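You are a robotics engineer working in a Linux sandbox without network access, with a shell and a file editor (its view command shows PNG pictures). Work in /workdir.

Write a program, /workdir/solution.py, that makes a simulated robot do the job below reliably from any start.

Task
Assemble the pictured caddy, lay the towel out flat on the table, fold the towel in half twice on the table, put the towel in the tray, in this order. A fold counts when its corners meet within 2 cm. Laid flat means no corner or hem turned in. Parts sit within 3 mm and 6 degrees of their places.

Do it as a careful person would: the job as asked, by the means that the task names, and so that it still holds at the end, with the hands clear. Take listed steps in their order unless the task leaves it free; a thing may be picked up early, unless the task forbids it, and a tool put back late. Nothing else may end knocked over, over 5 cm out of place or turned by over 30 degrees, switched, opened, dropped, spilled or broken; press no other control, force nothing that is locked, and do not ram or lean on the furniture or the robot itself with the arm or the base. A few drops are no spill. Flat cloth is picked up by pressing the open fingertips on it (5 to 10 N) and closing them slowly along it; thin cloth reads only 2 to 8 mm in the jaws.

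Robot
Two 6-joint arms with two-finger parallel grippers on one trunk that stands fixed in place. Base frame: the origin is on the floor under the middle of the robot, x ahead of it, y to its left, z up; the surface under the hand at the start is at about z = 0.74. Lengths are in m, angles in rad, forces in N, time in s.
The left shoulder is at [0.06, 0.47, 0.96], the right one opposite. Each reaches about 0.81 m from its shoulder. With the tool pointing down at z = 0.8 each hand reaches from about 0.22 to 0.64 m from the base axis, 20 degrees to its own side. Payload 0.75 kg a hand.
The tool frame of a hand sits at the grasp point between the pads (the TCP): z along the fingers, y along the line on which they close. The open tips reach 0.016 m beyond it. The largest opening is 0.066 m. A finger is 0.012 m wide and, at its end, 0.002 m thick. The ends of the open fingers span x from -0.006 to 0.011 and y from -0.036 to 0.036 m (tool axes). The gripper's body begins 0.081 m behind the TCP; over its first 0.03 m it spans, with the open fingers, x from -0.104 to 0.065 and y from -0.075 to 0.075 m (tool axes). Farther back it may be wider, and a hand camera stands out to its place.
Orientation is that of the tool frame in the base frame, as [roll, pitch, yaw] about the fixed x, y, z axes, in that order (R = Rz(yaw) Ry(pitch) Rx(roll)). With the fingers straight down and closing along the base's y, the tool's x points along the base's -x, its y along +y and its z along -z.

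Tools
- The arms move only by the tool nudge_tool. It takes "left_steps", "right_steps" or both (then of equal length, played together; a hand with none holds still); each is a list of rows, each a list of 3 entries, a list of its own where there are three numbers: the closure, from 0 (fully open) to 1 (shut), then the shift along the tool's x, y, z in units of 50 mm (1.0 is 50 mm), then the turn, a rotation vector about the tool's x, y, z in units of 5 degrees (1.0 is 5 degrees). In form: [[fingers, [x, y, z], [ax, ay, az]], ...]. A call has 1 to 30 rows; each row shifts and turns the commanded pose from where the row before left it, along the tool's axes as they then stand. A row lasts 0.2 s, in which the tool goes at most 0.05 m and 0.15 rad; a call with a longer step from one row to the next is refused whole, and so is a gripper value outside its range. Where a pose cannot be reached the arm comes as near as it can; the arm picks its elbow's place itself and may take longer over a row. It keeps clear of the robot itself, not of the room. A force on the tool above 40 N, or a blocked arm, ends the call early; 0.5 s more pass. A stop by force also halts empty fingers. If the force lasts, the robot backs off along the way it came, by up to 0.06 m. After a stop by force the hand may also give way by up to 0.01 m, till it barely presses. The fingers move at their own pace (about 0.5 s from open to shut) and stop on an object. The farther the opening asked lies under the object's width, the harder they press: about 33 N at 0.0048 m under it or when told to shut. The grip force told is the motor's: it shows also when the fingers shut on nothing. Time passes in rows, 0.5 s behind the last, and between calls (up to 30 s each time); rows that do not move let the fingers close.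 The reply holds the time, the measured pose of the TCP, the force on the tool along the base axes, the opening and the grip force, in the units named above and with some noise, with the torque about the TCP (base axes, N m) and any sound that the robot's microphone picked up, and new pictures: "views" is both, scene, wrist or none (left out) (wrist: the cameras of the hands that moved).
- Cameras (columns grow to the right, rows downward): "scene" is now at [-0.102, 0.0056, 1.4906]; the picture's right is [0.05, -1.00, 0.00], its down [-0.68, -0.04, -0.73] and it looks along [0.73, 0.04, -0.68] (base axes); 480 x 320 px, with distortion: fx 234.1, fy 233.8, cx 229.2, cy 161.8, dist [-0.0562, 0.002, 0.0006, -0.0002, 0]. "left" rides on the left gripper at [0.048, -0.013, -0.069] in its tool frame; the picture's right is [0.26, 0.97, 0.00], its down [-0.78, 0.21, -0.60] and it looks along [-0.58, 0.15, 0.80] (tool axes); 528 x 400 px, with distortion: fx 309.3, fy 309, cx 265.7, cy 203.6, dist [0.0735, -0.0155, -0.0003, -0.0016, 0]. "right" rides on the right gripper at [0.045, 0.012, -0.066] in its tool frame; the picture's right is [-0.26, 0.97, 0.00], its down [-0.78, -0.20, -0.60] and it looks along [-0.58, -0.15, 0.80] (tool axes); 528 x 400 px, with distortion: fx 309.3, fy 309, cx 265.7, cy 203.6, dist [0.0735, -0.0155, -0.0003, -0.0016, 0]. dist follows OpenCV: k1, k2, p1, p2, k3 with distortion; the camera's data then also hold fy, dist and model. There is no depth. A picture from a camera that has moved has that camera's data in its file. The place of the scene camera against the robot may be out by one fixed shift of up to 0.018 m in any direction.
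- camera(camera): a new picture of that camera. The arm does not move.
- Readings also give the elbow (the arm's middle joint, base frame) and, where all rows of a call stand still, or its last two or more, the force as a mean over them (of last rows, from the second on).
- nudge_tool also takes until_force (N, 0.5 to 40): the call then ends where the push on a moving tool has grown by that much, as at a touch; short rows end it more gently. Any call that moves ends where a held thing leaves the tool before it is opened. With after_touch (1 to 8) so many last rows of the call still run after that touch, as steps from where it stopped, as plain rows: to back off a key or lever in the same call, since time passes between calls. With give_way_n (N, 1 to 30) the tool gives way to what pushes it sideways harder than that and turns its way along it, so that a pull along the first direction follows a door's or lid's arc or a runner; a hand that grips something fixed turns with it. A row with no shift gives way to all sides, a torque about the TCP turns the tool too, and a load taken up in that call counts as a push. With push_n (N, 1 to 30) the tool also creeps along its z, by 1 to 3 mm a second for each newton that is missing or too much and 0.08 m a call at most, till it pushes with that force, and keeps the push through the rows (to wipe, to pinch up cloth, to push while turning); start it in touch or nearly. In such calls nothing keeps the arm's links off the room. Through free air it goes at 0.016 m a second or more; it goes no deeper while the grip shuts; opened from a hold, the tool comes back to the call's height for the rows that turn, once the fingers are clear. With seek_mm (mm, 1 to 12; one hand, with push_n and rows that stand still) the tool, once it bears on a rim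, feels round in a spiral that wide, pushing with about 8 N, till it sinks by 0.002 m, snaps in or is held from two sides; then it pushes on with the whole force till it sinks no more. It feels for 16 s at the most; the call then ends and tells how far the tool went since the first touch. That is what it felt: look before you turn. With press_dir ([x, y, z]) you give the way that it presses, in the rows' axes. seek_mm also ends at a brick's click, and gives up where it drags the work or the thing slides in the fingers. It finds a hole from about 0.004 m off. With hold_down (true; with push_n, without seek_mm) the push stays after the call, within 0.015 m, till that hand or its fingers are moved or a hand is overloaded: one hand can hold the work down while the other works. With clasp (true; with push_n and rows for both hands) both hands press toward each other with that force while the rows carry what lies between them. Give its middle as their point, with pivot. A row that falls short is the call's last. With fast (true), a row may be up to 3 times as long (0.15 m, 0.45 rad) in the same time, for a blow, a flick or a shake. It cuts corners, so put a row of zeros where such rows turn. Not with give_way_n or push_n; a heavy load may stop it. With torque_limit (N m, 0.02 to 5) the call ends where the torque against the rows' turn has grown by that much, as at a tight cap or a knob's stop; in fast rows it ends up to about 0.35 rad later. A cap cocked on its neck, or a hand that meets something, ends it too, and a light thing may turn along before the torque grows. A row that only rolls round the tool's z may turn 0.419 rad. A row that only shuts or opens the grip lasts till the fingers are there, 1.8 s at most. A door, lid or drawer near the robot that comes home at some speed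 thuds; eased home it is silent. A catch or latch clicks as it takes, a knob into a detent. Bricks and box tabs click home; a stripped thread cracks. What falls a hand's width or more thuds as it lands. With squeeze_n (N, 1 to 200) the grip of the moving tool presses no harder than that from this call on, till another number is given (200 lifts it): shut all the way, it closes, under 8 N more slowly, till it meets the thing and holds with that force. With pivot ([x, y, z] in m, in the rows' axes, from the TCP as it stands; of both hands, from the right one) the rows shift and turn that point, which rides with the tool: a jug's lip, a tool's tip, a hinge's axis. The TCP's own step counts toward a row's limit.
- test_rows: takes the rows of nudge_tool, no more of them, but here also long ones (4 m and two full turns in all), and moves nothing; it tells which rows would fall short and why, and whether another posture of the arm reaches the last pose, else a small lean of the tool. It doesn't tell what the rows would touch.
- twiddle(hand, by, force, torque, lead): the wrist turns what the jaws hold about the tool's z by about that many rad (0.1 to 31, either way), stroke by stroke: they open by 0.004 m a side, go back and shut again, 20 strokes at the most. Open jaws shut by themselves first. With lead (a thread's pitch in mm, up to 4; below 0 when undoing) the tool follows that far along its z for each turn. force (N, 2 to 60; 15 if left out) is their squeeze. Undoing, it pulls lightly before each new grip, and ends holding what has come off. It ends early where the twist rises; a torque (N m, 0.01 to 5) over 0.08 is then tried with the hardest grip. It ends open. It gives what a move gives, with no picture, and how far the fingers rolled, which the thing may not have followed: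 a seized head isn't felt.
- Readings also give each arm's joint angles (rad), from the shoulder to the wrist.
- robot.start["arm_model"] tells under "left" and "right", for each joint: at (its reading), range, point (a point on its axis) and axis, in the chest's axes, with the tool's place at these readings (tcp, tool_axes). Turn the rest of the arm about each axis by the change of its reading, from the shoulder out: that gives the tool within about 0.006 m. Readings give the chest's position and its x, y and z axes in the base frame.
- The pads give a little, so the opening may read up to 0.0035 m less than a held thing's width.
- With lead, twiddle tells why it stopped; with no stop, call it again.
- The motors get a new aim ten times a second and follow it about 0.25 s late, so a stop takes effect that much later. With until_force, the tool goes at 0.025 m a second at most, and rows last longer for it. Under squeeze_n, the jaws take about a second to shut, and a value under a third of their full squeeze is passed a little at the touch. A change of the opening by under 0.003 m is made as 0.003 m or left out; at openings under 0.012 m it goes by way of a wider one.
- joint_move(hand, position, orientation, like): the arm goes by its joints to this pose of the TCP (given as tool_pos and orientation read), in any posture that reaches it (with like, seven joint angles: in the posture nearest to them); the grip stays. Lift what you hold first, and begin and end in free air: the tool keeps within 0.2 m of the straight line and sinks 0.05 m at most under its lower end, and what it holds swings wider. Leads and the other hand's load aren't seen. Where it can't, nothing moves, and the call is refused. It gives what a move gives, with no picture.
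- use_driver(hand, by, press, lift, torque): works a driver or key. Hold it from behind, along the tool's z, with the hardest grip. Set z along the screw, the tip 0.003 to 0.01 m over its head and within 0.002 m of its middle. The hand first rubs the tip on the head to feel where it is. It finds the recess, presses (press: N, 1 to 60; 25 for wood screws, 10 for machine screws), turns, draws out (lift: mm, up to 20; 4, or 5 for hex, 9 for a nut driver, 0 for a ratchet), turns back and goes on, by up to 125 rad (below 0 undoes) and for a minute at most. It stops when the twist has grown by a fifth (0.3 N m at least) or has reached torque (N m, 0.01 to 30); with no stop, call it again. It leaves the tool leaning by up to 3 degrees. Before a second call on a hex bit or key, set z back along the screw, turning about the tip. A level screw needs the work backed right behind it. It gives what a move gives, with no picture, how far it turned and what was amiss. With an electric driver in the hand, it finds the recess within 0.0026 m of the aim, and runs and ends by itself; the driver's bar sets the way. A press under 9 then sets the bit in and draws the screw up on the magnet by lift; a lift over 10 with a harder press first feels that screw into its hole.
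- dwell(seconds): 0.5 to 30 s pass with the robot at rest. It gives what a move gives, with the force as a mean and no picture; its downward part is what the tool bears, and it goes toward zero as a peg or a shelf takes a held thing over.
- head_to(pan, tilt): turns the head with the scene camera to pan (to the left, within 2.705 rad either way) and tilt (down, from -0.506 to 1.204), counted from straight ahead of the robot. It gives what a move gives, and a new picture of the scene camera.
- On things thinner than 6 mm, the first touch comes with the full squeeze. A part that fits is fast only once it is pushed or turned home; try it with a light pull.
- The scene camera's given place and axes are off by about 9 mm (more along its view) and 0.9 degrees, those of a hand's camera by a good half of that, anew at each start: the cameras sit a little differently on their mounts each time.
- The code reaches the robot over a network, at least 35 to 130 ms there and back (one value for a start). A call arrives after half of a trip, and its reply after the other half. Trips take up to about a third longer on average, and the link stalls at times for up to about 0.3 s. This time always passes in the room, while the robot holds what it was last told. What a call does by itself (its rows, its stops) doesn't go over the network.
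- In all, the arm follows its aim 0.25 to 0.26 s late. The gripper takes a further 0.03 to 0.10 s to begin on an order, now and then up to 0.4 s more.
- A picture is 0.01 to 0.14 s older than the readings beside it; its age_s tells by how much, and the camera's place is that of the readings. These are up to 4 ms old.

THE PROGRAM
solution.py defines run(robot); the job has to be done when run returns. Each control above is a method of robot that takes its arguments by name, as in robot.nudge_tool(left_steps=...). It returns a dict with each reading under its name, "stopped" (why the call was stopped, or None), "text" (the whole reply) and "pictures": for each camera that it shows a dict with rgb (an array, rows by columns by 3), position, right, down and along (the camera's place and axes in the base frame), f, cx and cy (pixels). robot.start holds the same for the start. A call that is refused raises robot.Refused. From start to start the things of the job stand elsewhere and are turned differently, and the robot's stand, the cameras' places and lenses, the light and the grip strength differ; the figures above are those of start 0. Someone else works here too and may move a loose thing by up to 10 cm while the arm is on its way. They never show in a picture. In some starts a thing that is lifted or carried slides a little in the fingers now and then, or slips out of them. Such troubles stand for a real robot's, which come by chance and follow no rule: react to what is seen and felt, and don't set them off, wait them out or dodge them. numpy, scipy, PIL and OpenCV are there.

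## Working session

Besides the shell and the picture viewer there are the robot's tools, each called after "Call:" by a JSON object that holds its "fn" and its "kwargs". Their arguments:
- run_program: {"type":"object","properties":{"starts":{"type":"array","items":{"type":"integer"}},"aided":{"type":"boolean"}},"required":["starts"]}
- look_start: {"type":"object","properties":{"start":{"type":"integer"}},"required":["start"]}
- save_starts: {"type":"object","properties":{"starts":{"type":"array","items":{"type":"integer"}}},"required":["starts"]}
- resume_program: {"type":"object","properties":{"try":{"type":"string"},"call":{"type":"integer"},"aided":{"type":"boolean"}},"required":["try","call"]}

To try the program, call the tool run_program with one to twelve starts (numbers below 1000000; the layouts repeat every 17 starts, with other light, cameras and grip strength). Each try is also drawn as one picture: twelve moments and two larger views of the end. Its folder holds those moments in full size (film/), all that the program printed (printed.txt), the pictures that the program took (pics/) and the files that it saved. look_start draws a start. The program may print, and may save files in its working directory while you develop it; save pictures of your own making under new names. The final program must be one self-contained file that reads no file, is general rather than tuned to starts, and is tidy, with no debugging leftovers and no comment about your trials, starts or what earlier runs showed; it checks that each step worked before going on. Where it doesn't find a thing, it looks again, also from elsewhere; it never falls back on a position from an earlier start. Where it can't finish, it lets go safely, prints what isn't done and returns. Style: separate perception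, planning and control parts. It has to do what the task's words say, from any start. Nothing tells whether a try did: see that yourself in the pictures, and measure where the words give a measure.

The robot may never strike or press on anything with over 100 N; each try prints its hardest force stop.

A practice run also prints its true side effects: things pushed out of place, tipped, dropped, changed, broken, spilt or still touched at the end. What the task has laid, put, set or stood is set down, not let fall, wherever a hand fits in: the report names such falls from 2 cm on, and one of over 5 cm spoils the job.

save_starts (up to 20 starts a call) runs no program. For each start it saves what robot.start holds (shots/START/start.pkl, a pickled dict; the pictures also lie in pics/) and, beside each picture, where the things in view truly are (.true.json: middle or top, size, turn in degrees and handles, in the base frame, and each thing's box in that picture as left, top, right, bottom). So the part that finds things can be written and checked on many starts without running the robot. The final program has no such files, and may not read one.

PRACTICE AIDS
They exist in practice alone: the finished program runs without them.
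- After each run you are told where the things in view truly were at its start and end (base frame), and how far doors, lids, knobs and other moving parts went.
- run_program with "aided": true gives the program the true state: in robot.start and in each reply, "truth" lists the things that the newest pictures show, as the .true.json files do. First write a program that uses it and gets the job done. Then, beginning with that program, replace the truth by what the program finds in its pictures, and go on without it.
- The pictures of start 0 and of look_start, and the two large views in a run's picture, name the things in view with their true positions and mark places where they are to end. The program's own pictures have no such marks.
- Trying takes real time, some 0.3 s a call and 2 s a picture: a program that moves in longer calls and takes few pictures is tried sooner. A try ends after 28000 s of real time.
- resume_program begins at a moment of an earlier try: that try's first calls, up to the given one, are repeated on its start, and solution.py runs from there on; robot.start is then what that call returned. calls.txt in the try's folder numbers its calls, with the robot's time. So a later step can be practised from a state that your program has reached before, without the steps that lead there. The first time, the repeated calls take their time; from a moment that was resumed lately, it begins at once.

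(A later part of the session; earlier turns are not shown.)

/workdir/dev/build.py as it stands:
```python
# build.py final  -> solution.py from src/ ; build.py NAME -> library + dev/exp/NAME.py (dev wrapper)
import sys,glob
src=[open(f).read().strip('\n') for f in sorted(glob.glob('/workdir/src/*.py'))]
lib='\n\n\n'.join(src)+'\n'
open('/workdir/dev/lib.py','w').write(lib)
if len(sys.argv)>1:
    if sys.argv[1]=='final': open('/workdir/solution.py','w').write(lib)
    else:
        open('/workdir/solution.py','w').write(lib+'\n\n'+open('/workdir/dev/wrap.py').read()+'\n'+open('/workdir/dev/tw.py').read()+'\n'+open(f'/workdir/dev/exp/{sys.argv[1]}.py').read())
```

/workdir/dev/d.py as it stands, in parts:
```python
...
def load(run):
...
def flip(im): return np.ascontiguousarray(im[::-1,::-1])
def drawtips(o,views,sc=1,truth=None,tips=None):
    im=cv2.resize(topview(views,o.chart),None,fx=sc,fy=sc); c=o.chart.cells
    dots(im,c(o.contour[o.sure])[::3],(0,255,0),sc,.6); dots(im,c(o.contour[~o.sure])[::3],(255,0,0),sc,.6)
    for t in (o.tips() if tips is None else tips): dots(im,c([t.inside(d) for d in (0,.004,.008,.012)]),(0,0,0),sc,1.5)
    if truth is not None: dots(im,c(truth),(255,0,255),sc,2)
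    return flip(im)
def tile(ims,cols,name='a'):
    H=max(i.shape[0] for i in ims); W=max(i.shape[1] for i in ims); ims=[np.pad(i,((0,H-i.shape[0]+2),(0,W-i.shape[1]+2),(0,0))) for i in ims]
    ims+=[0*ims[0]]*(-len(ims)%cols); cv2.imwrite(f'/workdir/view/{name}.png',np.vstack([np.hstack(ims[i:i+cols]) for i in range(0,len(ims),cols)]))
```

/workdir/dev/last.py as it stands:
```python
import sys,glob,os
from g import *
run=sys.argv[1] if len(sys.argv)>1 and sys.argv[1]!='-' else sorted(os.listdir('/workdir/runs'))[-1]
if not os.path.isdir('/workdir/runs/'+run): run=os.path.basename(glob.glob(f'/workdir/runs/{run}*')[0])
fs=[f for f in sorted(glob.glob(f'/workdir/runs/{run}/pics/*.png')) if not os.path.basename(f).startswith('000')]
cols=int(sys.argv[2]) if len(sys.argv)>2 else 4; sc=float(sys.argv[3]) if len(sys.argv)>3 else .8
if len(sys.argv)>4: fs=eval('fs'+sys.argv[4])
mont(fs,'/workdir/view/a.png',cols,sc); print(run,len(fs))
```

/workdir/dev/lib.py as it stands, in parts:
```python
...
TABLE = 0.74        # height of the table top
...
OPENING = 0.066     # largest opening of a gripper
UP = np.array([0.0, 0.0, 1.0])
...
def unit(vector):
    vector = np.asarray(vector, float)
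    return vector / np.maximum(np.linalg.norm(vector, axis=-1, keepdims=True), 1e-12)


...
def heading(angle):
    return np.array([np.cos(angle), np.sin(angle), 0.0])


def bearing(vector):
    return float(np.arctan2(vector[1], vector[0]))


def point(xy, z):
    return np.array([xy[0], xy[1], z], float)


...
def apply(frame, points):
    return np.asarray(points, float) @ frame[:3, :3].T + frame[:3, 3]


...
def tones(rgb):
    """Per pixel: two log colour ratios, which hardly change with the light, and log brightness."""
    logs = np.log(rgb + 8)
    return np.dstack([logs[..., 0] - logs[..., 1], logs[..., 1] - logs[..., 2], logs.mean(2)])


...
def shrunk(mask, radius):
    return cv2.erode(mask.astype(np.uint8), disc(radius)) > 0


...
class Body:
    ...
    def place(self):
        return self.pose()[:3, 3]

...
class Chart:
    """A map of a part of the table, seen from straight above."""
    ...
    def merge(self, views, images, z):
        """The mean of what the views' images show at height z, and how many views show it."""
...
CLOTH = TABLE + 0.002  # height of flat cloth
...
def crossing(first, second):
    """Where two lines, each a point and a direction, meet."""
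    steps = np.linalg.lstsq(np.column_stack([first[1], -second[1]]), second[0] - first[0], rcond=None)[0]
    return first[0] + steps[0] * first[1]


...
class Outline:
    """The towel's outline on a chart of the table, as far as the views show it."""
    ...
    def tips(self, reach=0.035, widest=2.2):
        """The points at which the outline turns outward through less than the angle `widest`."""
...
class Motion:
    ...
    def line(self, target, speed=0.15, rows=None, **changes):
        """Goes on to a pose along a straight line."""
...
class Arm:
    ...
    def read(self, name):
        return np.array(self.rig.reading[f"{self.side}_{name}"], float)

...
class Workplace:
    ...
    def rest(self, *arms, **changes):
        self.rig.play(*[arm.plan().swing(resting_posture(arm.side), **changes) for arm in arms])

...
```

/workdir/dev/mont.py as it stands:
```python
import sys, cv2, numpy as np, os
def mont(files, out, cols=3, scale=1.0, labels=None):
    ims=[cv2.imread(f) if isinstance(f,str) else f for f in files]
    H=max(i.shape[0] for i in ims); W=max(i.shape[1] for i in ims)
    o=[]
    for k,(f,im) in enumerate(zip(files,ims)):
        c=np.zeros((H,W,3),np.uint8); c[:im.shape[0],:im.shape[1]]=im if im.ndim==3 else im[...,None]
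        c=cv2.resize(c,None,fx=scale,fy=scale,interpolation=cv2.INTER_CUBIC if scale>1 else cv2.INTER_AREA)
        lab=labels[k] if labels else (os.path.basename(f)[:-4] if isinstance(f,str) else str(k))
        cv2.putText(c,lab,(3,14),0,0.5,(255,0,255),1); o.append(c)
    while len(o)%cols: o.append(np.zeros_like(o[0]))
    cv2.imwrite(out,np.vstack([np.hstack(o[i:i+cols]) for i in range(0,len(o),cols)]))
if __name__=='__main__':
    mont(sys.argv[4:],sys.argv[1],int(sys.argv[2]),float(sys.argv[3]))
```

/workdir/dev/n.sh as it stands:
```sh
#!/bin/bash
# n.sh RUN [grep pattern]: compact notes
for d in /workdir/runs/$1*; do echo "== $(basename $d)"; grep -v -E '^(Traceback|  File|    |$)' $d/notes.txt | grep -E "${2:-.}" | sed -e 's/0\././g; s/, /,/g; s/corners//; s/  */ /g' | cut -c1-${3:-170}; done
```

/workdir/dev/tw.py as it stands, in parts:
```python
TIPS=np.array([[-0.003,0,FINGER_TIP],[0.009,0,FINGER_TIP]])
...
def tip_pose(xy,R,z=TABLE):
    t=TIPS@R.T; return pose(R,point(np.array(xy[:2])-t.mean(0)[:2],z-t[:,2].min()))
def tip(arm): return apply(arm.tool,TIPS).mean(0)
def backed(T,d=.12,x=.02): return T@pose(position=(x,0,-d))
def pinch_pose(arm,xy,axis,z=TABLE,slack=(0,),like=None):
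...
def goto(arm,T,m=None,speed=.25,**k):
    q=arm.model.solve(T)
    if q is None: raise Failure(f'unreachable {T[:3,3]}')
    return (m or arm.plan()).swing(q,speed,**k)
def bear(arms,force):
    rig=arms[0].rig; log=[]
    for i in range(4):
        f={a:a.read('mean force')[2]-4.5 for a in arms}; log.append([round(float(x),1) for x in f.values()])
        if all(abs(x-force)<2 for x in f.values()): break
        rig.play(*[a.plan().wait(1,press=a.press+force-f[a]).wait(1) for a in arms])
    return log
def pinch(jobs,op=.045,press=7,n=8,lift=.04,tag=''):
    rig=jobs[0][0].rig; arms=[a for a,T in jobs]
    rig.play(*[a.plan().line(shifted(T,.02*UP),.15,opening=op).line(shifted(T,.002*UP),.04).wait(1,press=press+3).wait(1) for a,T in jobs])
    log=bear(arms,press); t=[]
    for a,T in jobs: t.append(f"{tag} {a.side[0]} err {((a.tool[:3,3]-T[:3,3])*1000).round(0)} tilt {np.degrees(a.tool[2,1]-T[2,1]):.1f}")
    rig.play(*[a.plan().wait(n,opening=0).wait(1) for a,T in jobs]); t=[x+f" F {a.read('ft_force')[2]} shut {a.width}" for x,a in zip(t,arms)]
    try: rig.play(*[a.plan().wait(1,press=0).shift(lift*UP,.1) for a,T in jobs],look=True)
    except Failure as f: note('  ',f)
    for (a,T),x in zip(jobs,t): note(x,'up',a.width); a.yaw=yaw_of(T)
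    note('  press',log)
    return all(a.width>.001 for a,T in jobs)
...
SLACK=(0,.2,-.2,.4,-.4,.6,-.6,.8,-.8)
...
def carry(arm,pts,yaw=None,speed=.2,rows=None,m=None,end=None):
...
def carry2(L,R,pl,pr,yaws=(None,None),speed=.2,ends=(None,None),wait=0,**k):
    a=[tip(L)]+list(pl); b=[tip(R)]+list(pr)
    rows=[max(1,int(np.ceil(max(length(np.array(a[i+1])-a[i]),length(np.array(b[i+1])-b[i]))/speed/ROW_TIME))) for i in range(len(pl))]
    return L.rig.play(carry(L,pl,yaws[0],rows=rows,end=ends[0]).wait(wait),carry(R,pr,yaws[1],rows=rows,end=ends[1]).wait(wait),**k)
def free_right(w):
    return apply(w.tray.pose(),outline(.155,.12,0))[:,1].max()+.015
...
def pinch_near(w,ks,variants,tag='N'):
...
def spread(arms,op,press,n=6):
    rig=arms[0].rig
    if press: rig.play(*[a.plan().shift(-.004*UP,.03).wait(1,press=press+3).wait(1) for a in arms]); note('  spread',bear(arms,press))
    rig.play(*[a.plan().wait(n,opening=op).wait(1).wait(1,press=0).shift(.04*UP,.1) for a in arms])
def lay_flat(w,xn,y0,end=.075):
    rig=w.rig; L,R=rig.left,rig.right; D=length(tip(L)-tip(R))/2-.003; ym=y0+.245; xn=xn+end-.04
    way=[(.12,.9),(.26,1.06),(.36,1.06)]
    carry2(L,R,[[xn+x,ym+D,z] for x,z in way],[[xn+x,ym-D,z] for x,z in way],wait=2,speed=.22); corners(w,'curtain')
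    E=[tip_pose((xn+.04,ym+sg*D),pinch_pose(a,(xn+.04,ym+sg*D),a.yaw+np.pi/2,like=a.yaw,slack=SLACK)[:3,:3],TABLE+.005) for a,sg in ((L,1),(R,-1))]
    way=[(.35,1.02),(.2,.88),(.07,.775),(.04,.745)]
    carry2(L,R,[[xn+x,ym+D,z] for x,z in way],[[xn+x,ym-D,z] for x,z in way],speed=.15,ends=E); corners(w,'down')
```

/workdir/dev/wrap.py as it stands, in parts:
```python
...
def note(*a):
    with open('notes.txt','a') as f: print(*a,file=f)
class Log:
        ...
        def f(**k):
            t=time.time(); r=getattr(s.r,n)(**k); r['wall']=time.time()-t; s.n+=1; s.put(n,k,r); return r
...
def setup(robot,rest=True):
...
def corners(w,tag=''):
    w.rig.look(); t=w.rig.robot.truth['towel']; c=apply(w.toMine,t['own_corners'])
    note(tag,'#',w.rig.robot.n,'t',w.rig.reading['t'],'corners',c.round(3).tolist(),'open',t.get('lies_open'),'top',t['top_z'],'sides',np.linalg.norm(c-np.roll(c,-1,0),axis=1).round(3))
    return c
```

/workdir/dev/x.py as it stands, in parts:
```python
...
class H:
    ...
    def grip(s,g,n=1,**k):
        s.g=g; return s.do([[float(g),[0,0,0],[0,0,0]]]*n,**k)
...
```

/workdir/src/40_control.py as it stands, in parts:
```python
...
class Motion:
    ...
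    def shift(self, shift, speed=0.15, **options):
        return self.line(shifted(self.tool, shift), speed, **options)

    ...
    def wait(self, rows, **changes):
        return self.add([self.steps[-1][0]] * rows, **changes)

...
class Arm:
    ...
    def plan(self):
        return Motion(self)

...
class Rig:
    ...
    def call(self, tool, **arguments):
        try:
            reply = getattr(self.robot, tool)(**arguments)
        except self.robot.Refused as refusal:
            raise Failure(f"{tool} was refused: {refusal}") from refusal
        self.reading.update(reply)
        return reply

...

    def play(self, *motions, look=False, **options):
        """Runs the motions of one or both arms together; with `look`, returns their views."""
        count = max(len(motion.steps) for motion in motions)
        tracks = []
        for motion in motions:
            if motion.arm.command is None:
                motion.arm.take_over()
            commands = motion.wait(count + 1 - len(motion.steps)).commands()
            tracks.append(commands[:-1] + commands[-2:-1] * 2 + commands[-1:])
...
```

View /workdir/view/a.png

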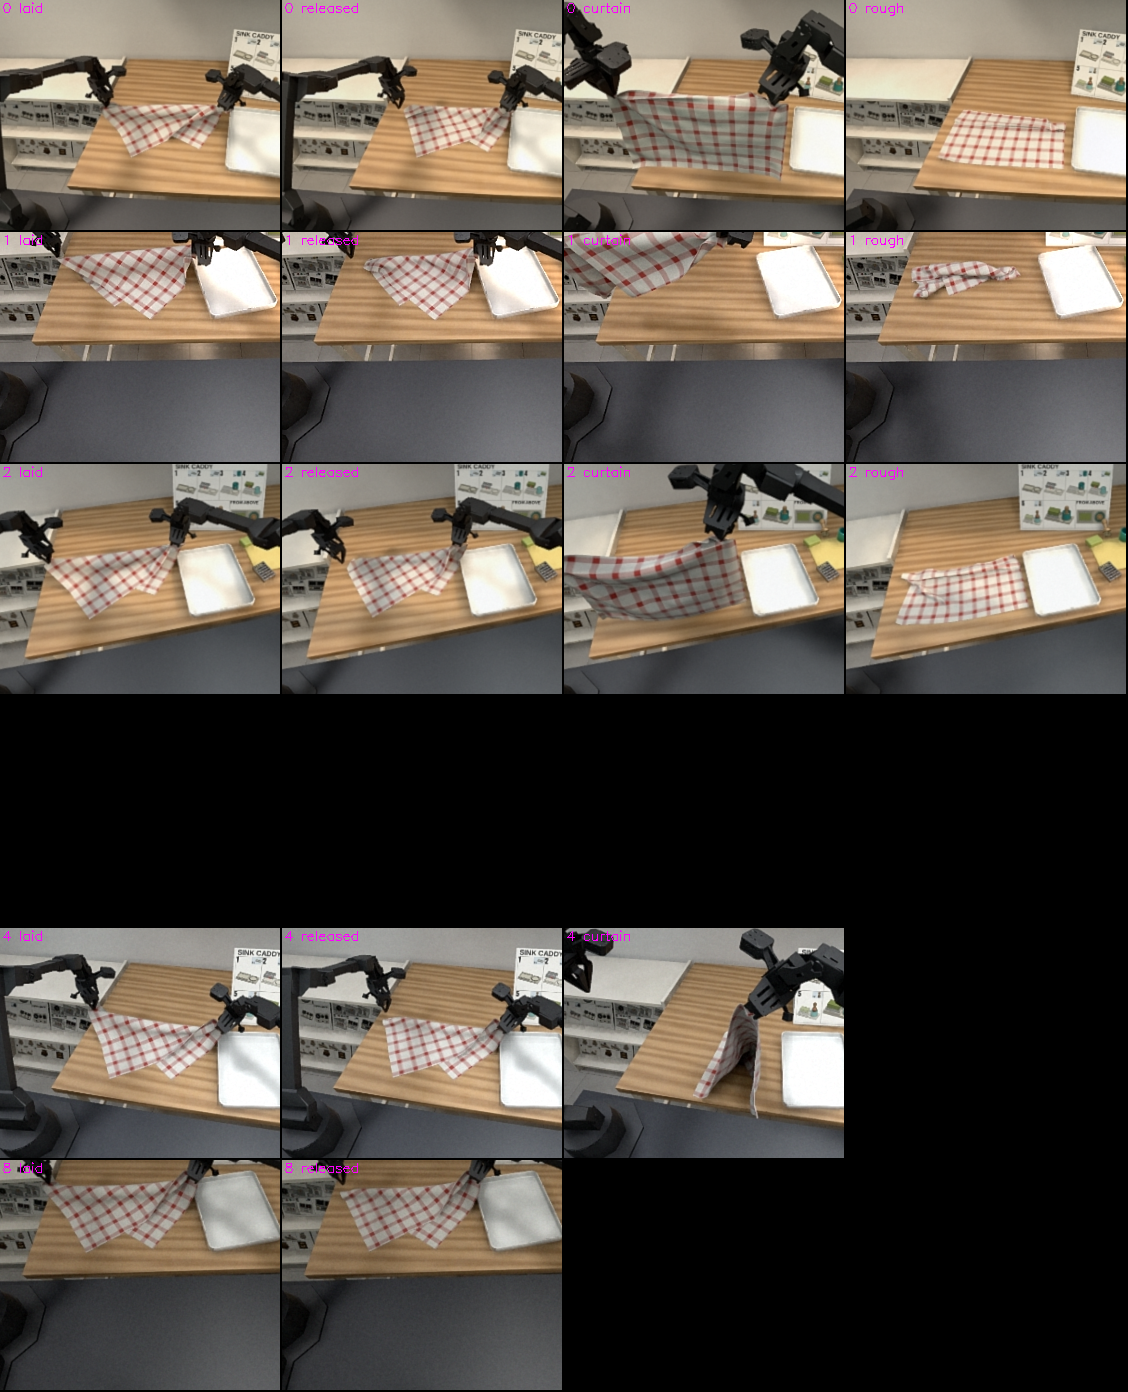

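```bash
cd /workdir/dev; cat > t6.py <<'E'
from d import *
import re
def stripe_energy(red,mask,angle,span):
    k=np.zeros((span|1,span|1),np.float32); c=span//2; d=np.array([np.sin(angle),np.cos(angle)])*c
    cv2.line(k,tuple(np.round((c-d)*16).astype(int)),tuple(np.round((c+d)*16).astype(int)),1,1,cv2.LINE_8,4); k/=k.sum()
    m=np.float32(mask); s=cv2.filter2D(red*m,-1,k); n=cv2.filter2D(m,-1,k)
    return (s[n>.9]**2).mean() if (n>.9).any() else 0
ims=[]
for s in (0,1,2,4,8):
    rig,V,T=load(f'013_start{s}'); w=rig.w; N=open(f'/workdir/runs/013_start{s}/notes.txt').read(); out=[]
    for tg in ('laid','released'):
        k=int(re.findall(rf'^{tg} # (\d+)',N,re.M)[0]); v=[v for v in V['scene'] if v.call==k][0]
        ch=Chart((.25,-.15),(.7,.6),.002); o=Outline([v],ch,w.bare)
        ts=sorted(sorted(o.tips(.05),key=lambda t:t.place[0])[:2],key=lambda t:-t.place[1])
        red=ch.merge([v],[v.tones[...,0]],CLOTH)[0]; m=shrunk(o.mask,3)
        red=red-cv2.GaussianBlur(red*m,(0,0),10)/np.maximum(cv2.GaussianBlur(np.float32(m),(0,0),10),1e-3)
        B,D=ts; lb=B.inward-B.angle/2; ld=D.inward+D.angle/2
        notch=crossing((B.place,heading(lb)[:2]),(D.place,heading(ld)[:2]))
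        r=ch.xy-notch; ov=m&(r@heading(lb+np.pi/2)[:2]>0)&(r@heading(ld-np.pi/2)[:2]>0)&(np.linalg.norm(r,axis=2)<.16)
        E=lambda a:stripe_energy(red,ov,a,35)+stripe_energy(red,ov,a+np.pi/2,35)
        As=np.radians(np.arange(0,90,2)); e=[E(a) for a in As]
        print(s,tg,'B',round(np.degrees(lb)),round(np.degrees(B.inward+B.angle/2)),'D',round(np.degrees(ld)),round(np.degrees(D.inward-D.angle/2)),'mod90',round(np.degrees(lb)%90),round(np.degrees(ld)%90),'peak',np.degrees(As[np.argmax(e)]).round(),'ratio',round(E(lb)/E(ld),2))
        if tg=='laid':
            im=drawtips(o,[v],1,tips=ts); im[flip(ov^shrunk(ov,1))]=(255,0,0); ims.append(im)
tile(ims,3)
E
python t6.py
```

```text
0 laid B -55 35 D 61 -29 mod90 35 61 peak 36.0 ratio 1.83
0 released B -65 27 D 59 -31 mod90 25 59 peak 32.0 ratio 2.66
1 laid B -66 50 D 51 -39 mod90 24 51 peak 54.0 ratio 0.29
1 released B -63 41 D 48 -42 mod90 27 48 peak 46.0 ratio 0.41
2 laid B -62 35 D 57 -34 mod90 28 57 peak 32.0 ratio 2.3
2 released B -67 29 D 56 -36 mod90 23 56 peak 28.0 ratio 3.15
4 laid B -56 35 D 52 -38 mod90 34 52 peak 36.0 ratio 1.55
4 released B -59 33 D 51 -39 mod90 31 51 peak 32.0 ratio 2.11
8 laid B -53 35 D 54 -32 mod90 37 54 peak 36.0 ratio 1.73
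8 released B -59 32 D 53 -35 mod90 31 53 peak 32.0 ratio 2.43
```

View /workdir/view/a.png

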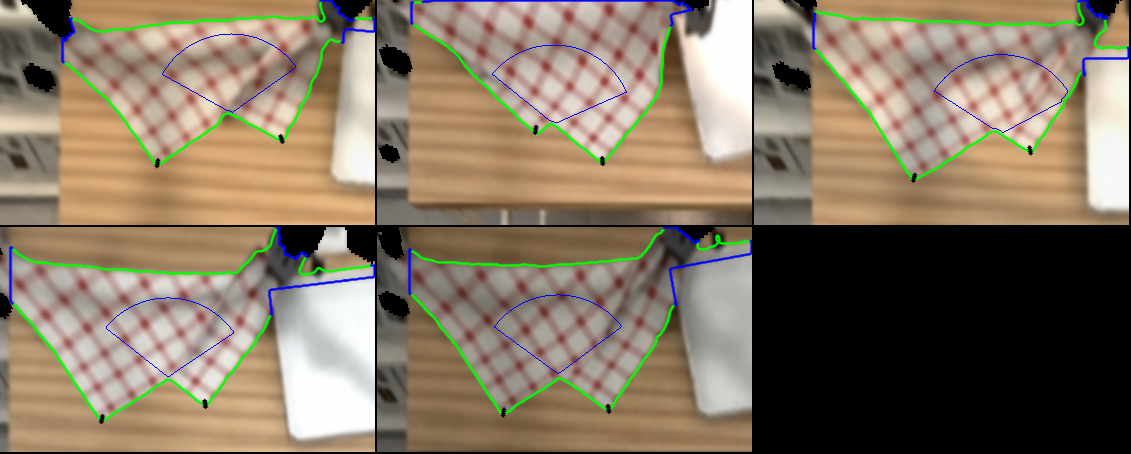

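```bash
cd /workdir
python - <<'E'
p='/workdir/src/40_control.py'; s=open(p).read()
s=s.replace('''    def play(self, *motions, look=False, **options):''','''    def grip(self, arms, opening, rows, **options):
        """Opens or shuts the fingers evenly over some rows, while the arms keep still."""
        steps = {}
        for arm in arms:
            openings = np.r_[np.linspace(arm.opening, opening, rows + 1)[1:], opening]
            steps[f"{arm.side}_steps"] = [[1 - float(o) / OPENING, [0, 0, 0], [0, 0, 0]] for o in openings]
            arm.opening = opening
        if self.call("nudge_tool", **steps, **options)["stopped"]:
            for arm in arms:
                arm.command = None

    def play(self, *motions, look=False, **options):''')
open(p,'w').write(s)
p='/workdir/dev/tw.py'; s=open(p).read()
s=s.replace('''rig.play(*[a.plan().wait(n,opening=0).wait(1) for a,T in jobs]); t=''','''rig.grip(arms,0.,n); note('  close',rig.reading['stopped']); t=''')
s=s.replace('''    rig.play(*[a.plan().wait(n,opening=op).wait(1).wait(1,press=0).shift(.04*UP,.1) for a in arms])''','''    rig.grip(arms,op,n); rig.play(*[a.plan().wait(1,press=0).shift(.04*UP,.1) for a in arms])''')
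open(p,'w').write(s)
E
cat > dev/exp/t5.py <<'E'
def peek(w,arms):
    w.rig.play(*[a.plan().line(backed(a.tool,.07,.02),opening=OPENING) for a in arms],look=True)
def fold1(w,ks,V,xn,back,press,op):
    rig=w.rig; L,R=rig.left,rig.right; c0=corners(w,'flat'); fs=[3-k for k in ks]
    J=pinch_near(w,ks,[V,V,(.06,.037,0,7,10,0)]); P=[apply(T,TIPS).mean(0) for a,T in J]; off=[p-c0[k] for p,k in zip(P,ks)]
    A=[np.array([xn+.06,p[1],TABLE+.14]) for p in P]
    carry2(L,R,[A[0]],[A[1]],speed=.12,wait=1); c=corners(w,'apex'); note('  flap',[((c[k]-tip(a))*1000).round(0) for a,k in zip((L,R),ks)],L.width,R.width)
    G=[np.array([c[f,0]-back,c[f,1]+o[1],TABLE+.008]) for f,o in zip(fs,off)]
    E=[tip_pose(g,pinch_pose(a,g,a.yaw+np.pi/2,like=a.yaw,slack=SLACK)[:3,:3],g[2]) for a,g in zip((L,R),G)]
    W=[[point(a+.6*(g-a),TABLE+.09),point(a+.92*(g-a),TABLE+.035),g] for a,g in zip(A,G)]
    carry2(L,R,W[0],W[1],speed=.12,ends=E); c=corners(w,'down'); note('  flap',[((c[k]-tip(a))*1000).round(0) for a,k in zip((L,R),ks)],L.width,R.width)
    spread([L,R],op,press); peek(w,[L,R]); c=corners(w,'folded'); note('  miss',[((c[k]-c[f])*1000).round(0) for k,f in zip(ks,fs)])
@guarded
def run(robot):
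    rig,w=setup(robot); L,R=rig.left,rig.right; y0=free_right(w); xn=w.near_edge.place[0]
    c=corners(w,'start'); ks=sorted(np.argsort(c[:,0])[:2],key=lambda k:-c[k,1]); H=np.pi/4
    V=(.045,(.027,.017),H,7,8,0)
    J=pinch_near(w,ks,[V,V,(.06,.037,0,7,10,0)]); lay_flat(w,xn,y0,.09); spread([L,R],.05,3); peek(w,[L,R])
    fold1(w,ks,(.04,(.016,.017),H,7,8,0),xn,.02,0,.04)
    w.rest(L,R); corners(w,'end')
E
python dev/build.py t5; python - <<'E'
import numpy as np
# check the sign conventions of the hem pinch: left corner inward -45, right +45
for inward,sg in ((-np.pi/4,1),(np.pi/4,-1)): print(np.degrees(inward+sg*np.pi/4),np.degrees(inward-sg*np.pi/4))
E
```

```text
0.0 -90.0
0.0 90.0
```

Call:
{"fn": "resume_program", "kwargs": {"try": "013_start0", "call": 58, "aided": true}}

```text
start 0: the program ran to its end; ended at 206 s after 37 calls; force stops 0; side effects: tea towel is still touched; picture: runs/017_start0/film.png
truly, at the start (base frame, m): sink caddy middle [0.32, -0.445, 0.751], turned -92.0 degrees; soap grid middle [0.445, -0.431, 0.758], turned -84.0 degrees; brush cup middle [0.457, -0.567, 0.773], turned 96.0 degrees; olive soap middle [0.575, -0.41, 0.76], turned -93.0 degrees; pot brush middle [0.642, -0.639, 0.756], turned 52.0 degrees; towel middle [0.507, 0.237, 0.761], its own corners [[0.552, 0.225, 0.741], [0.433, 0.115, 0.752], [0.53, 0.194, 0.797], [0.53, 0.418, 0.741]], 25% lying open; table top [0.645, -0.41, 0.74], turned 90.0 degrees; towel tray top [0.474, -0.194, 0.744], turned -96.0 degrees; tray middle [0.474, -0.194, 0.754], turned -96.0 degrees; yellow soap board middle [0.496, -0.469, 0.744], turned -84.0 degrees
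truly, at the end (base frame, m): sink caddy middle [0.32, -0.445, 0.751], turned -92.0 degrees; soap grid middle [0.445, -0.431, 0.758], turned -84.0 degrees; pot brush middle [0.642, -0.639, 0.756], turned 52.0 degrees; towel middle [0.387, 0.203, 0.787], its own corners [[0.309, -0.029, 0.876], [0.528, -0.016, 0.751], [0.526, 0.439, 0.743], [0.3, 0.427, 0.893]], 76% lying open; table top [0.645, -0.41, 0.74], turned 90.0 degrees; towel tray top [0.474, -0.194, 0.744], turned -96.0 degrees; tray middle [0.474, -0.194, 0.754], turned -96.0 degrees
EXC ~~~~^^^^^^^^^^^^^^^^^^^^^^^^^^^^^^^^^^^^^^^^^^
  File "solution.py", line 1140, in pinch_pose
    if best is None: raise Failure(f'no pinch pose {xy} {axis}')
                     ^^^^^^^^^^^^^^^^^^^^^^^^^^^^^^^^^^^^^^^^^^^
<run_path>.Failure: no pinch pose [0.2758 0.4492 0.748 ] -2.836203276669604
```

```bash
cd /workdir; dev/n.sh 017 . 200; cat runs/017_start0/calls.txt | tail -40 | tr '\n' ';'; cd dev; python last.py 017 5 .55
```

```text
== 017_start0
start # 1 t 131.2 [[.335,-.037,.741],[.502,.015,.752],[.61,.411,.744],[.352,.434,.756]] open .75 top .766 sides [.176 .41 .259 .472]
before # 2 t 131.2 [[.335,-.037,.741],[.502,.015,.752],[.61,.411,.744],[.352,.434,.756]] open .75 top .766 sides [.176 .41 .259 .472]
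 tip left [-2. -.] angle 99 inward -47 rough .2
 tip right [-1. -1.] angle 83 inward 46 rough .4
 close stopped in row 7 (right hand): the held thing left the tool; the commanded pose is now the measured one
N .045 (.027,.017) .8 7 8 0 l err [-3. 1. .] tilt -.5 F 3.3 shut .0061 up .0024
N .045 (.027,.017) .8 7 8 0 r err [-1. -1. .] tilt .2 F 2.1 shut .0054 up .0019
 press [[6.8,3.7],[9.8,6.2],[7.8,8.6]]
lifted # 13 t 155.3 [[.358,-.034,.778],[.476,.029,.755],[.611,.41,.742],[.359,.434,.774]] open .69 top .797 sides [.136 .404 .255 .468]
 flap [array([-15., 18., -7.]),array([ -.,-14., -1.])]
curtain # 15 t 16.4 [[.652,-.029,1.061],[.655,-.029,.802],[.682,.418,.79],[.634,.429,1.054]] open .13 top 1.082 sides [.259 .448 .269 .458]
down # 17 t 165.2 [[.328,-.03,.747],[.607,-.026,.75],[.614,.434,.742],[.314,.43,.741]] open .94 top .761 sides [.279 .46 .3 .46 ]
 spread [[8.3,-.7],[6.1,4.1],[-1.6,5.4],[-.9,4.7]]
flat # 26 t 181.5 [[.3,-.037,.741],[.607,-.025,.751],[.611,.434,.743],[.294,.431,.746]] open .97 top .754 sides [.307 .459 .317 .468]
before # 27 t 181.5 [[.3,-.037,.741],[.607,-.025,.751],[.611,.434,.743],[.294,.431,.746]] open .97 top .754 sides [.307 .459 .317 .468]
 tip left [-. 3.] angle 90 inward -51 rough .3
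 tip right [-1. 5.] angle 112 inward 62 rough 1.6
 close None
N .04 (.016,.017) .8 7 8 0 l err [-1. -. 1.] tilt -.1 F 13.4 shut .0086 up .0026
N .04 (.016,.017) .8 7 8 0 r err [-. -1. .] tilt -.2 F 14.7 shut .0022 up .0022
 press [[1.7,3.0],[13.4,5.5],[-.9,6.2],[8.2,6.7]]
lifted # 35 t 202.8 [[.314,-.033,.781],[.594,-.017,.751],[.582,.439,.742],[.304,.421,.797]] open .93 top .8 sides [.282 .456 .284 .454]
 flap [array([-2., 9.,16.]),array([ 5.,-2., 2.])]
apex # 37 t 205.4 [[.304,-.032,.876],[.523,-.02,.751],[.522,.435,.743],[.296,.424,.893]] open .76 top .896 sides [.252 .455 .272 .456]
 flap [array([-3., 9.,15.]),array([ 5.,-2., 2.])] .0026 .0022
<run_path>.Failure: no pinch pose [.2758 .4492 .748 ] -2.836203276669604
wall 194 cpu 2
56 124.8 s nudge_tool;57 131.1 s nudge_tool;58 131.2 s camera;59 131.4 s camera;60 131.6 s camera;61 132.6 s joint_move;62 133.5 s joint_move;63 139.3 s nudge_tool;64 142.6 s nudge_tool;65 144.2 s nudge_tool;66 145.9 s nudge_tool;67 150.6 s nudge_tool;68 152.0 s joint_move;69 152.8 s joint_move;70 155.3 s nudge_tool;71 155.5 s camera;72 160.4 s nudge_tool;73 160.5 s camera;74 165.2 s nudge_tool;75 165.4 s camera;76 167.2 s nudge_tool;77 168.9 s nudge_tool;78 170.6 s nudge_tool;79 172.4 s nudge_tool;80 174.1 s nudge_tool;81 177.3 s nudge_tool;82 179.4 s nudge_tool;83 181.5 s nudge_tool;84 181.9 s camera;85 182.1 s camera;86 183.7 s nudge_tool;87 187.0 s nudge_tool;88 188.7 s nudge_tool;89 190.4 s nudge_tool;90 192.0 s nudge_tool;91 200.7 s nudge_tool;92 202.8 s nudge_tool;93 202.9 s camera;94 205.4 s nudge_tool;95 205.6 s camera;017_start0 20
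```

View /workdir/view/a.png

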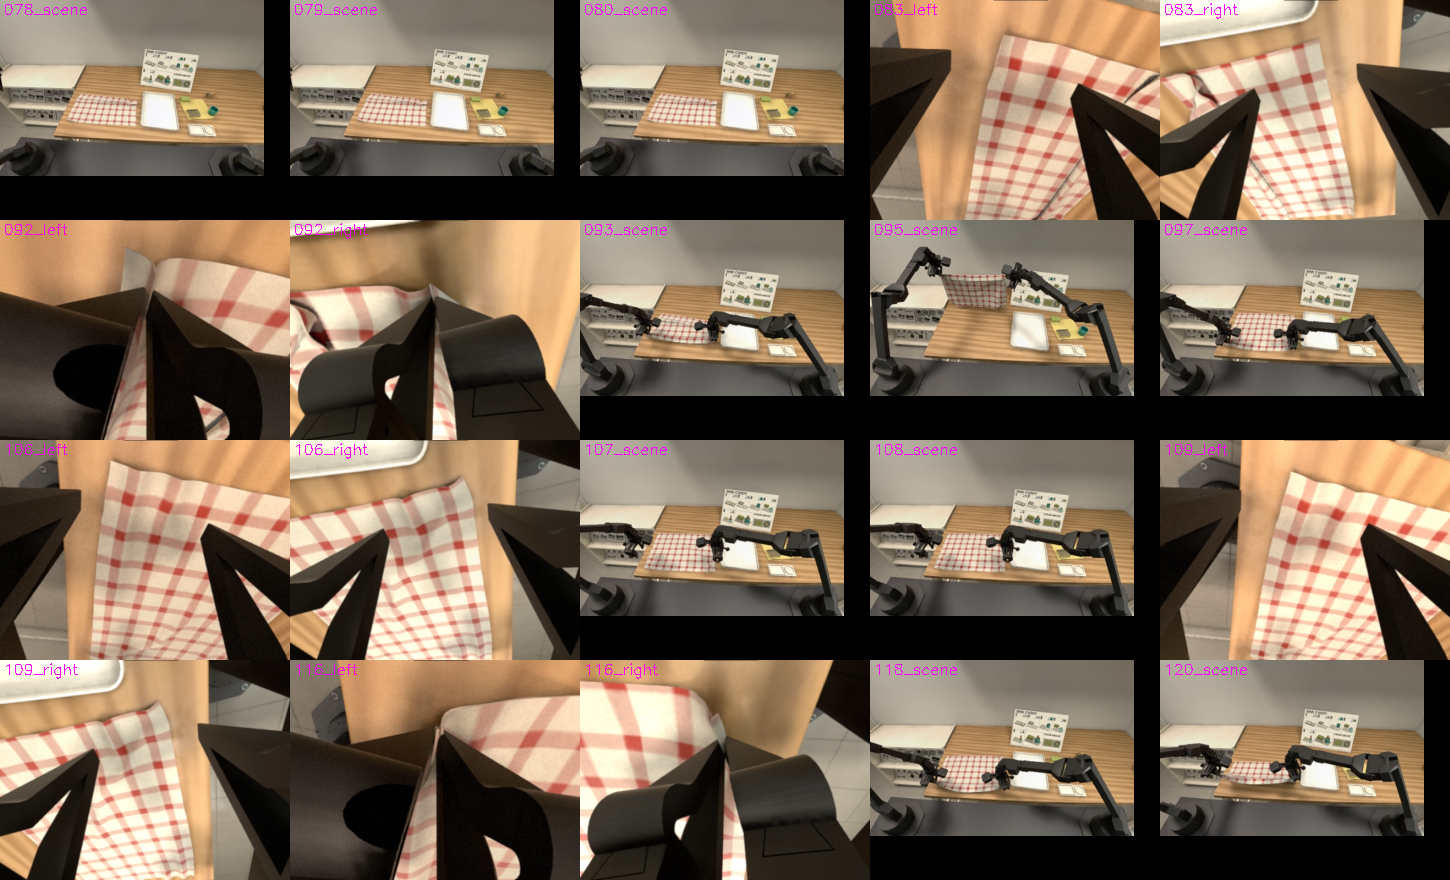

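```bash
cd /workdir; python - <<'E'
p='/workdir/dev/tw.py'; s=open(p).read()
s=s.replace("""        if all(abs(x-force)<2 for x in f.values()): break
        rig.play(*[a.plan().wait(1,press=a.press+force-f[a]).wait(1) for a in arms])""","""        weak=[a for a in arms if f[a]<force-1.5]
        if not weak: break
        rig.play(*[a.plan().wait(1,press=a.press+.7*(force-f[a])).wait(1) for a in weak]); arms=weak""")
open(p,'w').write(s)
E
cat > dev/exp/t5.py <<'E'
def peek(w,arms):
    w.rig.play(*[a.plan().line(backed(a.tool,.07,.02),opening=OPENING) for a in arms],look=True)
def fold1(w,ks,V,xn,back,press,op):
    rig=w.rig; L,R=rig.left,rig.right; c0=corners(w,'flat'); fs=[k^1 for k in ks]
    J=pinch_near(w,ks,[V,V,(.06,.037,0,7,10,0)]); P=[apply(T,TIPS).mean(0) for a,T in J]; off=[p-c0[k] for p,k in zip(P,ks)]
    A=[np.array([xn+.06,p[1],TABLE+.14]) for p in P]
    carry2(L,R,[A[0]],[A[1]],speed=.12,wait=1); c=corners(w,'apex'); note('  flap',[((c[k]-tip(a))*1000).round(0) for a,k in zip((L,R),ks)],L.width,R.width)
    G=[np.array([c[f,0]-back,c[f,1]+o[1],TABLE+.008]) for f,o in zip(fs,off)]
    E=[tip_pose(g,pinch_pose(a,g,a.yaw+np.pi/2,like=a.yaw,slack=SLACK)[:3,:3],g[2]) for a,g in zip((L,R),G)]
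    W=[[point(a+.6*(g-a),TABLE+.09),point(a+.92*(g-a),TABLE+.035),g] for a,g in zip(A,G)]
    carry2(L,R,W[0],W[1],speed=.12,ends=E); c=corners(w,'down'); note('  flap',[((c[k]-tip(a))*1000).round(0) for a,k in zip((L,R),ks)],L.width,R.width)
    spread([L,R],op,press,3); peek(w,[L,R]); c=corners(w,'folded'); note('  miss',[((c[k]-c[f])*1000).round(0) for k,f in zip(ks,fs)])
def fold2(w,ks,op,inset,share,back,press):
    rig=w.rig; L=rig.left; c=corners(w,'half'); a=(c[ks[0]]+c[ks[0]^1])/2; b=(c[ks[1]]+c[ks[1]^1])/2; u=unit((b-a)*[1,1,0]); n=np.array([u[1],-u[0],0])
    p=a+share*.16*n+inset*u; T=pinch_pose(L,p,bearing(u),slack=SLACK); rig.play(goto(L,backed(T),opening=OPENING),look=True)
    pinch([(L,T)],op,7,6,tag='F2'); c=corners(w,'lifted'); note('  flap',[((c[k]-tip(L))*1000).round(0) for k in (ks[0],ks[0]^1)])
    g=point(b+share*.16*n-back*u,TABLE+.012); E=tip_pose(g,pinch_pose(L,g,L.yaw+np.pi/2,like=L.yaw,slack=SLACK)[:3,:3],g[2])
    rig.play(carry(L,[point(p+.15*(g-p),TABLE+.11),point(p+.45*(g-p),TABLE+.17),point(p+.75*(g-p),TABLE+.12),point(p+.95*(g-p),TABLE+.05),g],speed=.12,end=E))
    c=corners(w,'down'); spread([L],op,press,3); peek(w,[L]); c=corners(w,'folded2'); note('  miss',[((c[k]-c[ks[1]^1])*1000).round(0) for k in range(4)])
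@guarded
def run(robot):
    rig,w=setup(robot); L,R=rig.left,rig.right; y0=free_right(w); xn=w.near_edge.place[0]
    c=corners(w,'start'); ks=sorted(np.argsort(c[:,0])[:2],key=lambda k:-c[k,1]); H=np.pi/4
    fold1(w,ks,(.04,(.014,.017),H,7,6,0),xn,.02,0,.04)
    w.rest(R); fold2(w,ks,.04,.014,.4,.02,0)
    w.rest(L,R); corners(w,'end')
E
python dev/build.py t5
```

```text
(no output)
```

Call:
{"fn": "resume_program", "kwargs": {"try": "017_start0", "call": 85, "aided": true}}

```text
start 0: the program ran to its end; ended at 254 s after 37 calls; force stops 0; side effects: none; picture: runs/018_start0/film.png
truly, at the start (base frame, m): sink caddy middle [0.32, -0.445, 0.751], turned -92.0 degrees; soap grid middle [0.445, -0.431, 0.758], turned -84.0 degrees; brush cup middle [0.457, -0.567, 0.773], turned 96.0 degrees; olive soap middle [0.575, -0.41, 0.76], turned -93.0 degrees; pot brush middle [0.642, -0.639, 0.756], turned 52.0 degrees; towel middle [0.507, 0.237, 0.761], its own corners [[0.552, 0.225, 0.741], [0.433, 0.115, 0.752], [0.53, 0.194, 0.797], [0.53, 0.418, 0.741]], 25% lying open; table top [0.645, -0.41, 0.74], turned 90.0 degrees; towel tray top [0.474, -0.194, 0.744], turned -96.0 degrees; tray middle [0.474, -0.194, 0.754], turned -96.0 degrees; yellow soap board middle [0.496, -0.469, 0.744], turned -84.0 degrees
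truly, at the end (base frame, m): sink caddy middle [0.32, -0.445, 0.751], turned -92.0 degrees; soap grid middle [0.445, -0.431, 0.758], turned -84.0 degrees; brush cup middle [0.457, -0.567, 0.773], turned 96.0 degrees; olive soap middle [0.575, -0.41, 0.76], turned -93.0 degrees; pot brush middle [0.642, -0.639, 0.756], turned 52.0 degrees; towel middle [0.477, 0.093, 0.749], its own corners [[0.543, -0.03, 0.759], [0.535, -0.036, 0.747], [0.555, 0.177, 0.754], [0.503, -0.055, 0.748]], 29% lying open; table top [0.645, -0.41, 0.74], turned 90.0 degrees; towel tray top [0.474, -0.194, 0.744], turned -96.0 degrees
```

```bash
cd /workdir; dev/n.sh 018 . 200; cd dev; python last.py 018 4 .7
```

```text
== 018_start0
start # 1 t 182.1 [[.3,-.037,.741],[.607,-.025,.751],[.611,.434,.743],[.294,.431,.746]] open .97 top .754 sides [.307 .459 .317 .468]
flat # 2 t 182.1 [[.3,-.037,.741],[.607,-.025,.751],[.611,.434,.743],[.294,.431,.746]] open .97 top .754 sides [.307 .459 .317 .468]
before # 3 t 182.1 [[.3,-.037,.741],[.607,-.025,.751],[.611,.434,.743],[.294,.431,.746]] open .97 top .754 sides [.307 .459 .317 .468]
 tip left [-. 2.] angle 90 inward -50 rough .3
 tip right [-1. 4.] angle 113 inward 63 rough 1.5
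 close stopped in row 5 (left hand): the held thing left the tool; the commanded pose is now the measured one
N .04 (.014,.017) .8 7 6 0 l err [-2. 1. 1.] tilt -.2 F 5.3 shut .0058 up .0018
N .04 (.014,.017) .8 7 6 0 r err [-1. -2. .] tilt .2 F 2.2 shut .0062 up .0021
 press [[11.9,3.0],[6.3]]
lifted # 13 t 197.6 [[.308,-.021,.797],[.6,-.024,.75],[.598,.434,.742],[.303,.415,.805]] open .95 top .805 sides [.296 .458 .302 .436]
 flap [array([-1.,-1.,23.]),array([ 1.,-8.,15.])]
apex # 15 t 20.3 [[.299,-.021,.889],[.531,-.028,.75],[.54,.426,.743],[.297,.415,.899]] open .79 top .899 sides [.271 .454 .289 .436]
 flap [array([-1.,-2.,23.]),array([ 1.,-8.,15.])] .0018 .0021
down # 17 t 204.6 [[.514,-.018,.763],[.531,-.033,.755],[.539,.427,.742],[.52,.408,.776]] open .48 top .776 sides [.024 .46 .043 .426]
 flap [array([-.,-1.,25.]),array([ 1.,-15., 9.])] .0016 .0019
folded # 21 t 215.5 [[.535,-.029,.767],[.531,-.035,.751],[.539,.427,.741],[.542,.423,.741]] open .51 top .767 sides [.018 .462 .005 .453]
 miss [array([ 3.,-4., .]),array([ 4., 6.,16.])]
half # 23 t 221.3 [[.535,-.029,.767],[.531,-.035,.751],[.539,.427,.741],[.542,.423,.741]] open .51 top .767 sides [.018 .462 .005 .453]
 close None
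F2 l err [-3. . .] tilt .1 F 13.6 shut .0022 up .0022
 press [[4.5],[6.0]]
lifted # 29 t 235.5 [[.538,-.022,.761],[.53,-.031,.749],[.54,.434,.741],[.518,.43,.798]] open .5 top .803 sides [.017 .465 .061 .454]
 flap [array([44.,18.,19.]),array([ 66., 22.,-38.])]
down # 31 t 242.0 [[.538,-.034,.76],[.53,-.04,.747],[.55,.172,.754],[.508,-.005,.78]] open .28 top .784 sides [.016 .213 .184 .046]
folded2 # 35 t 247.8 [[.538,-.034,.759],[.53,-.04,.747],[.55,.173,.754],[.498,-.059,.748]] open .29 top .784 sides [.016 .214 .238 .048]
 miss [array([ 8., 6.,12.]),array([.,.,.]),array([ 2.,213., 7.]),array([-32.,-19., 1.])]
end # 37 t 254.0 [[.538,-.034,.759],[.53,-.04,.747],[.55,.173,.754],[.498,-.059,.748]] open .29 top .784 sides [.016 .214 .238 .048]
wall 307 cpu 2
018_start0 22
```

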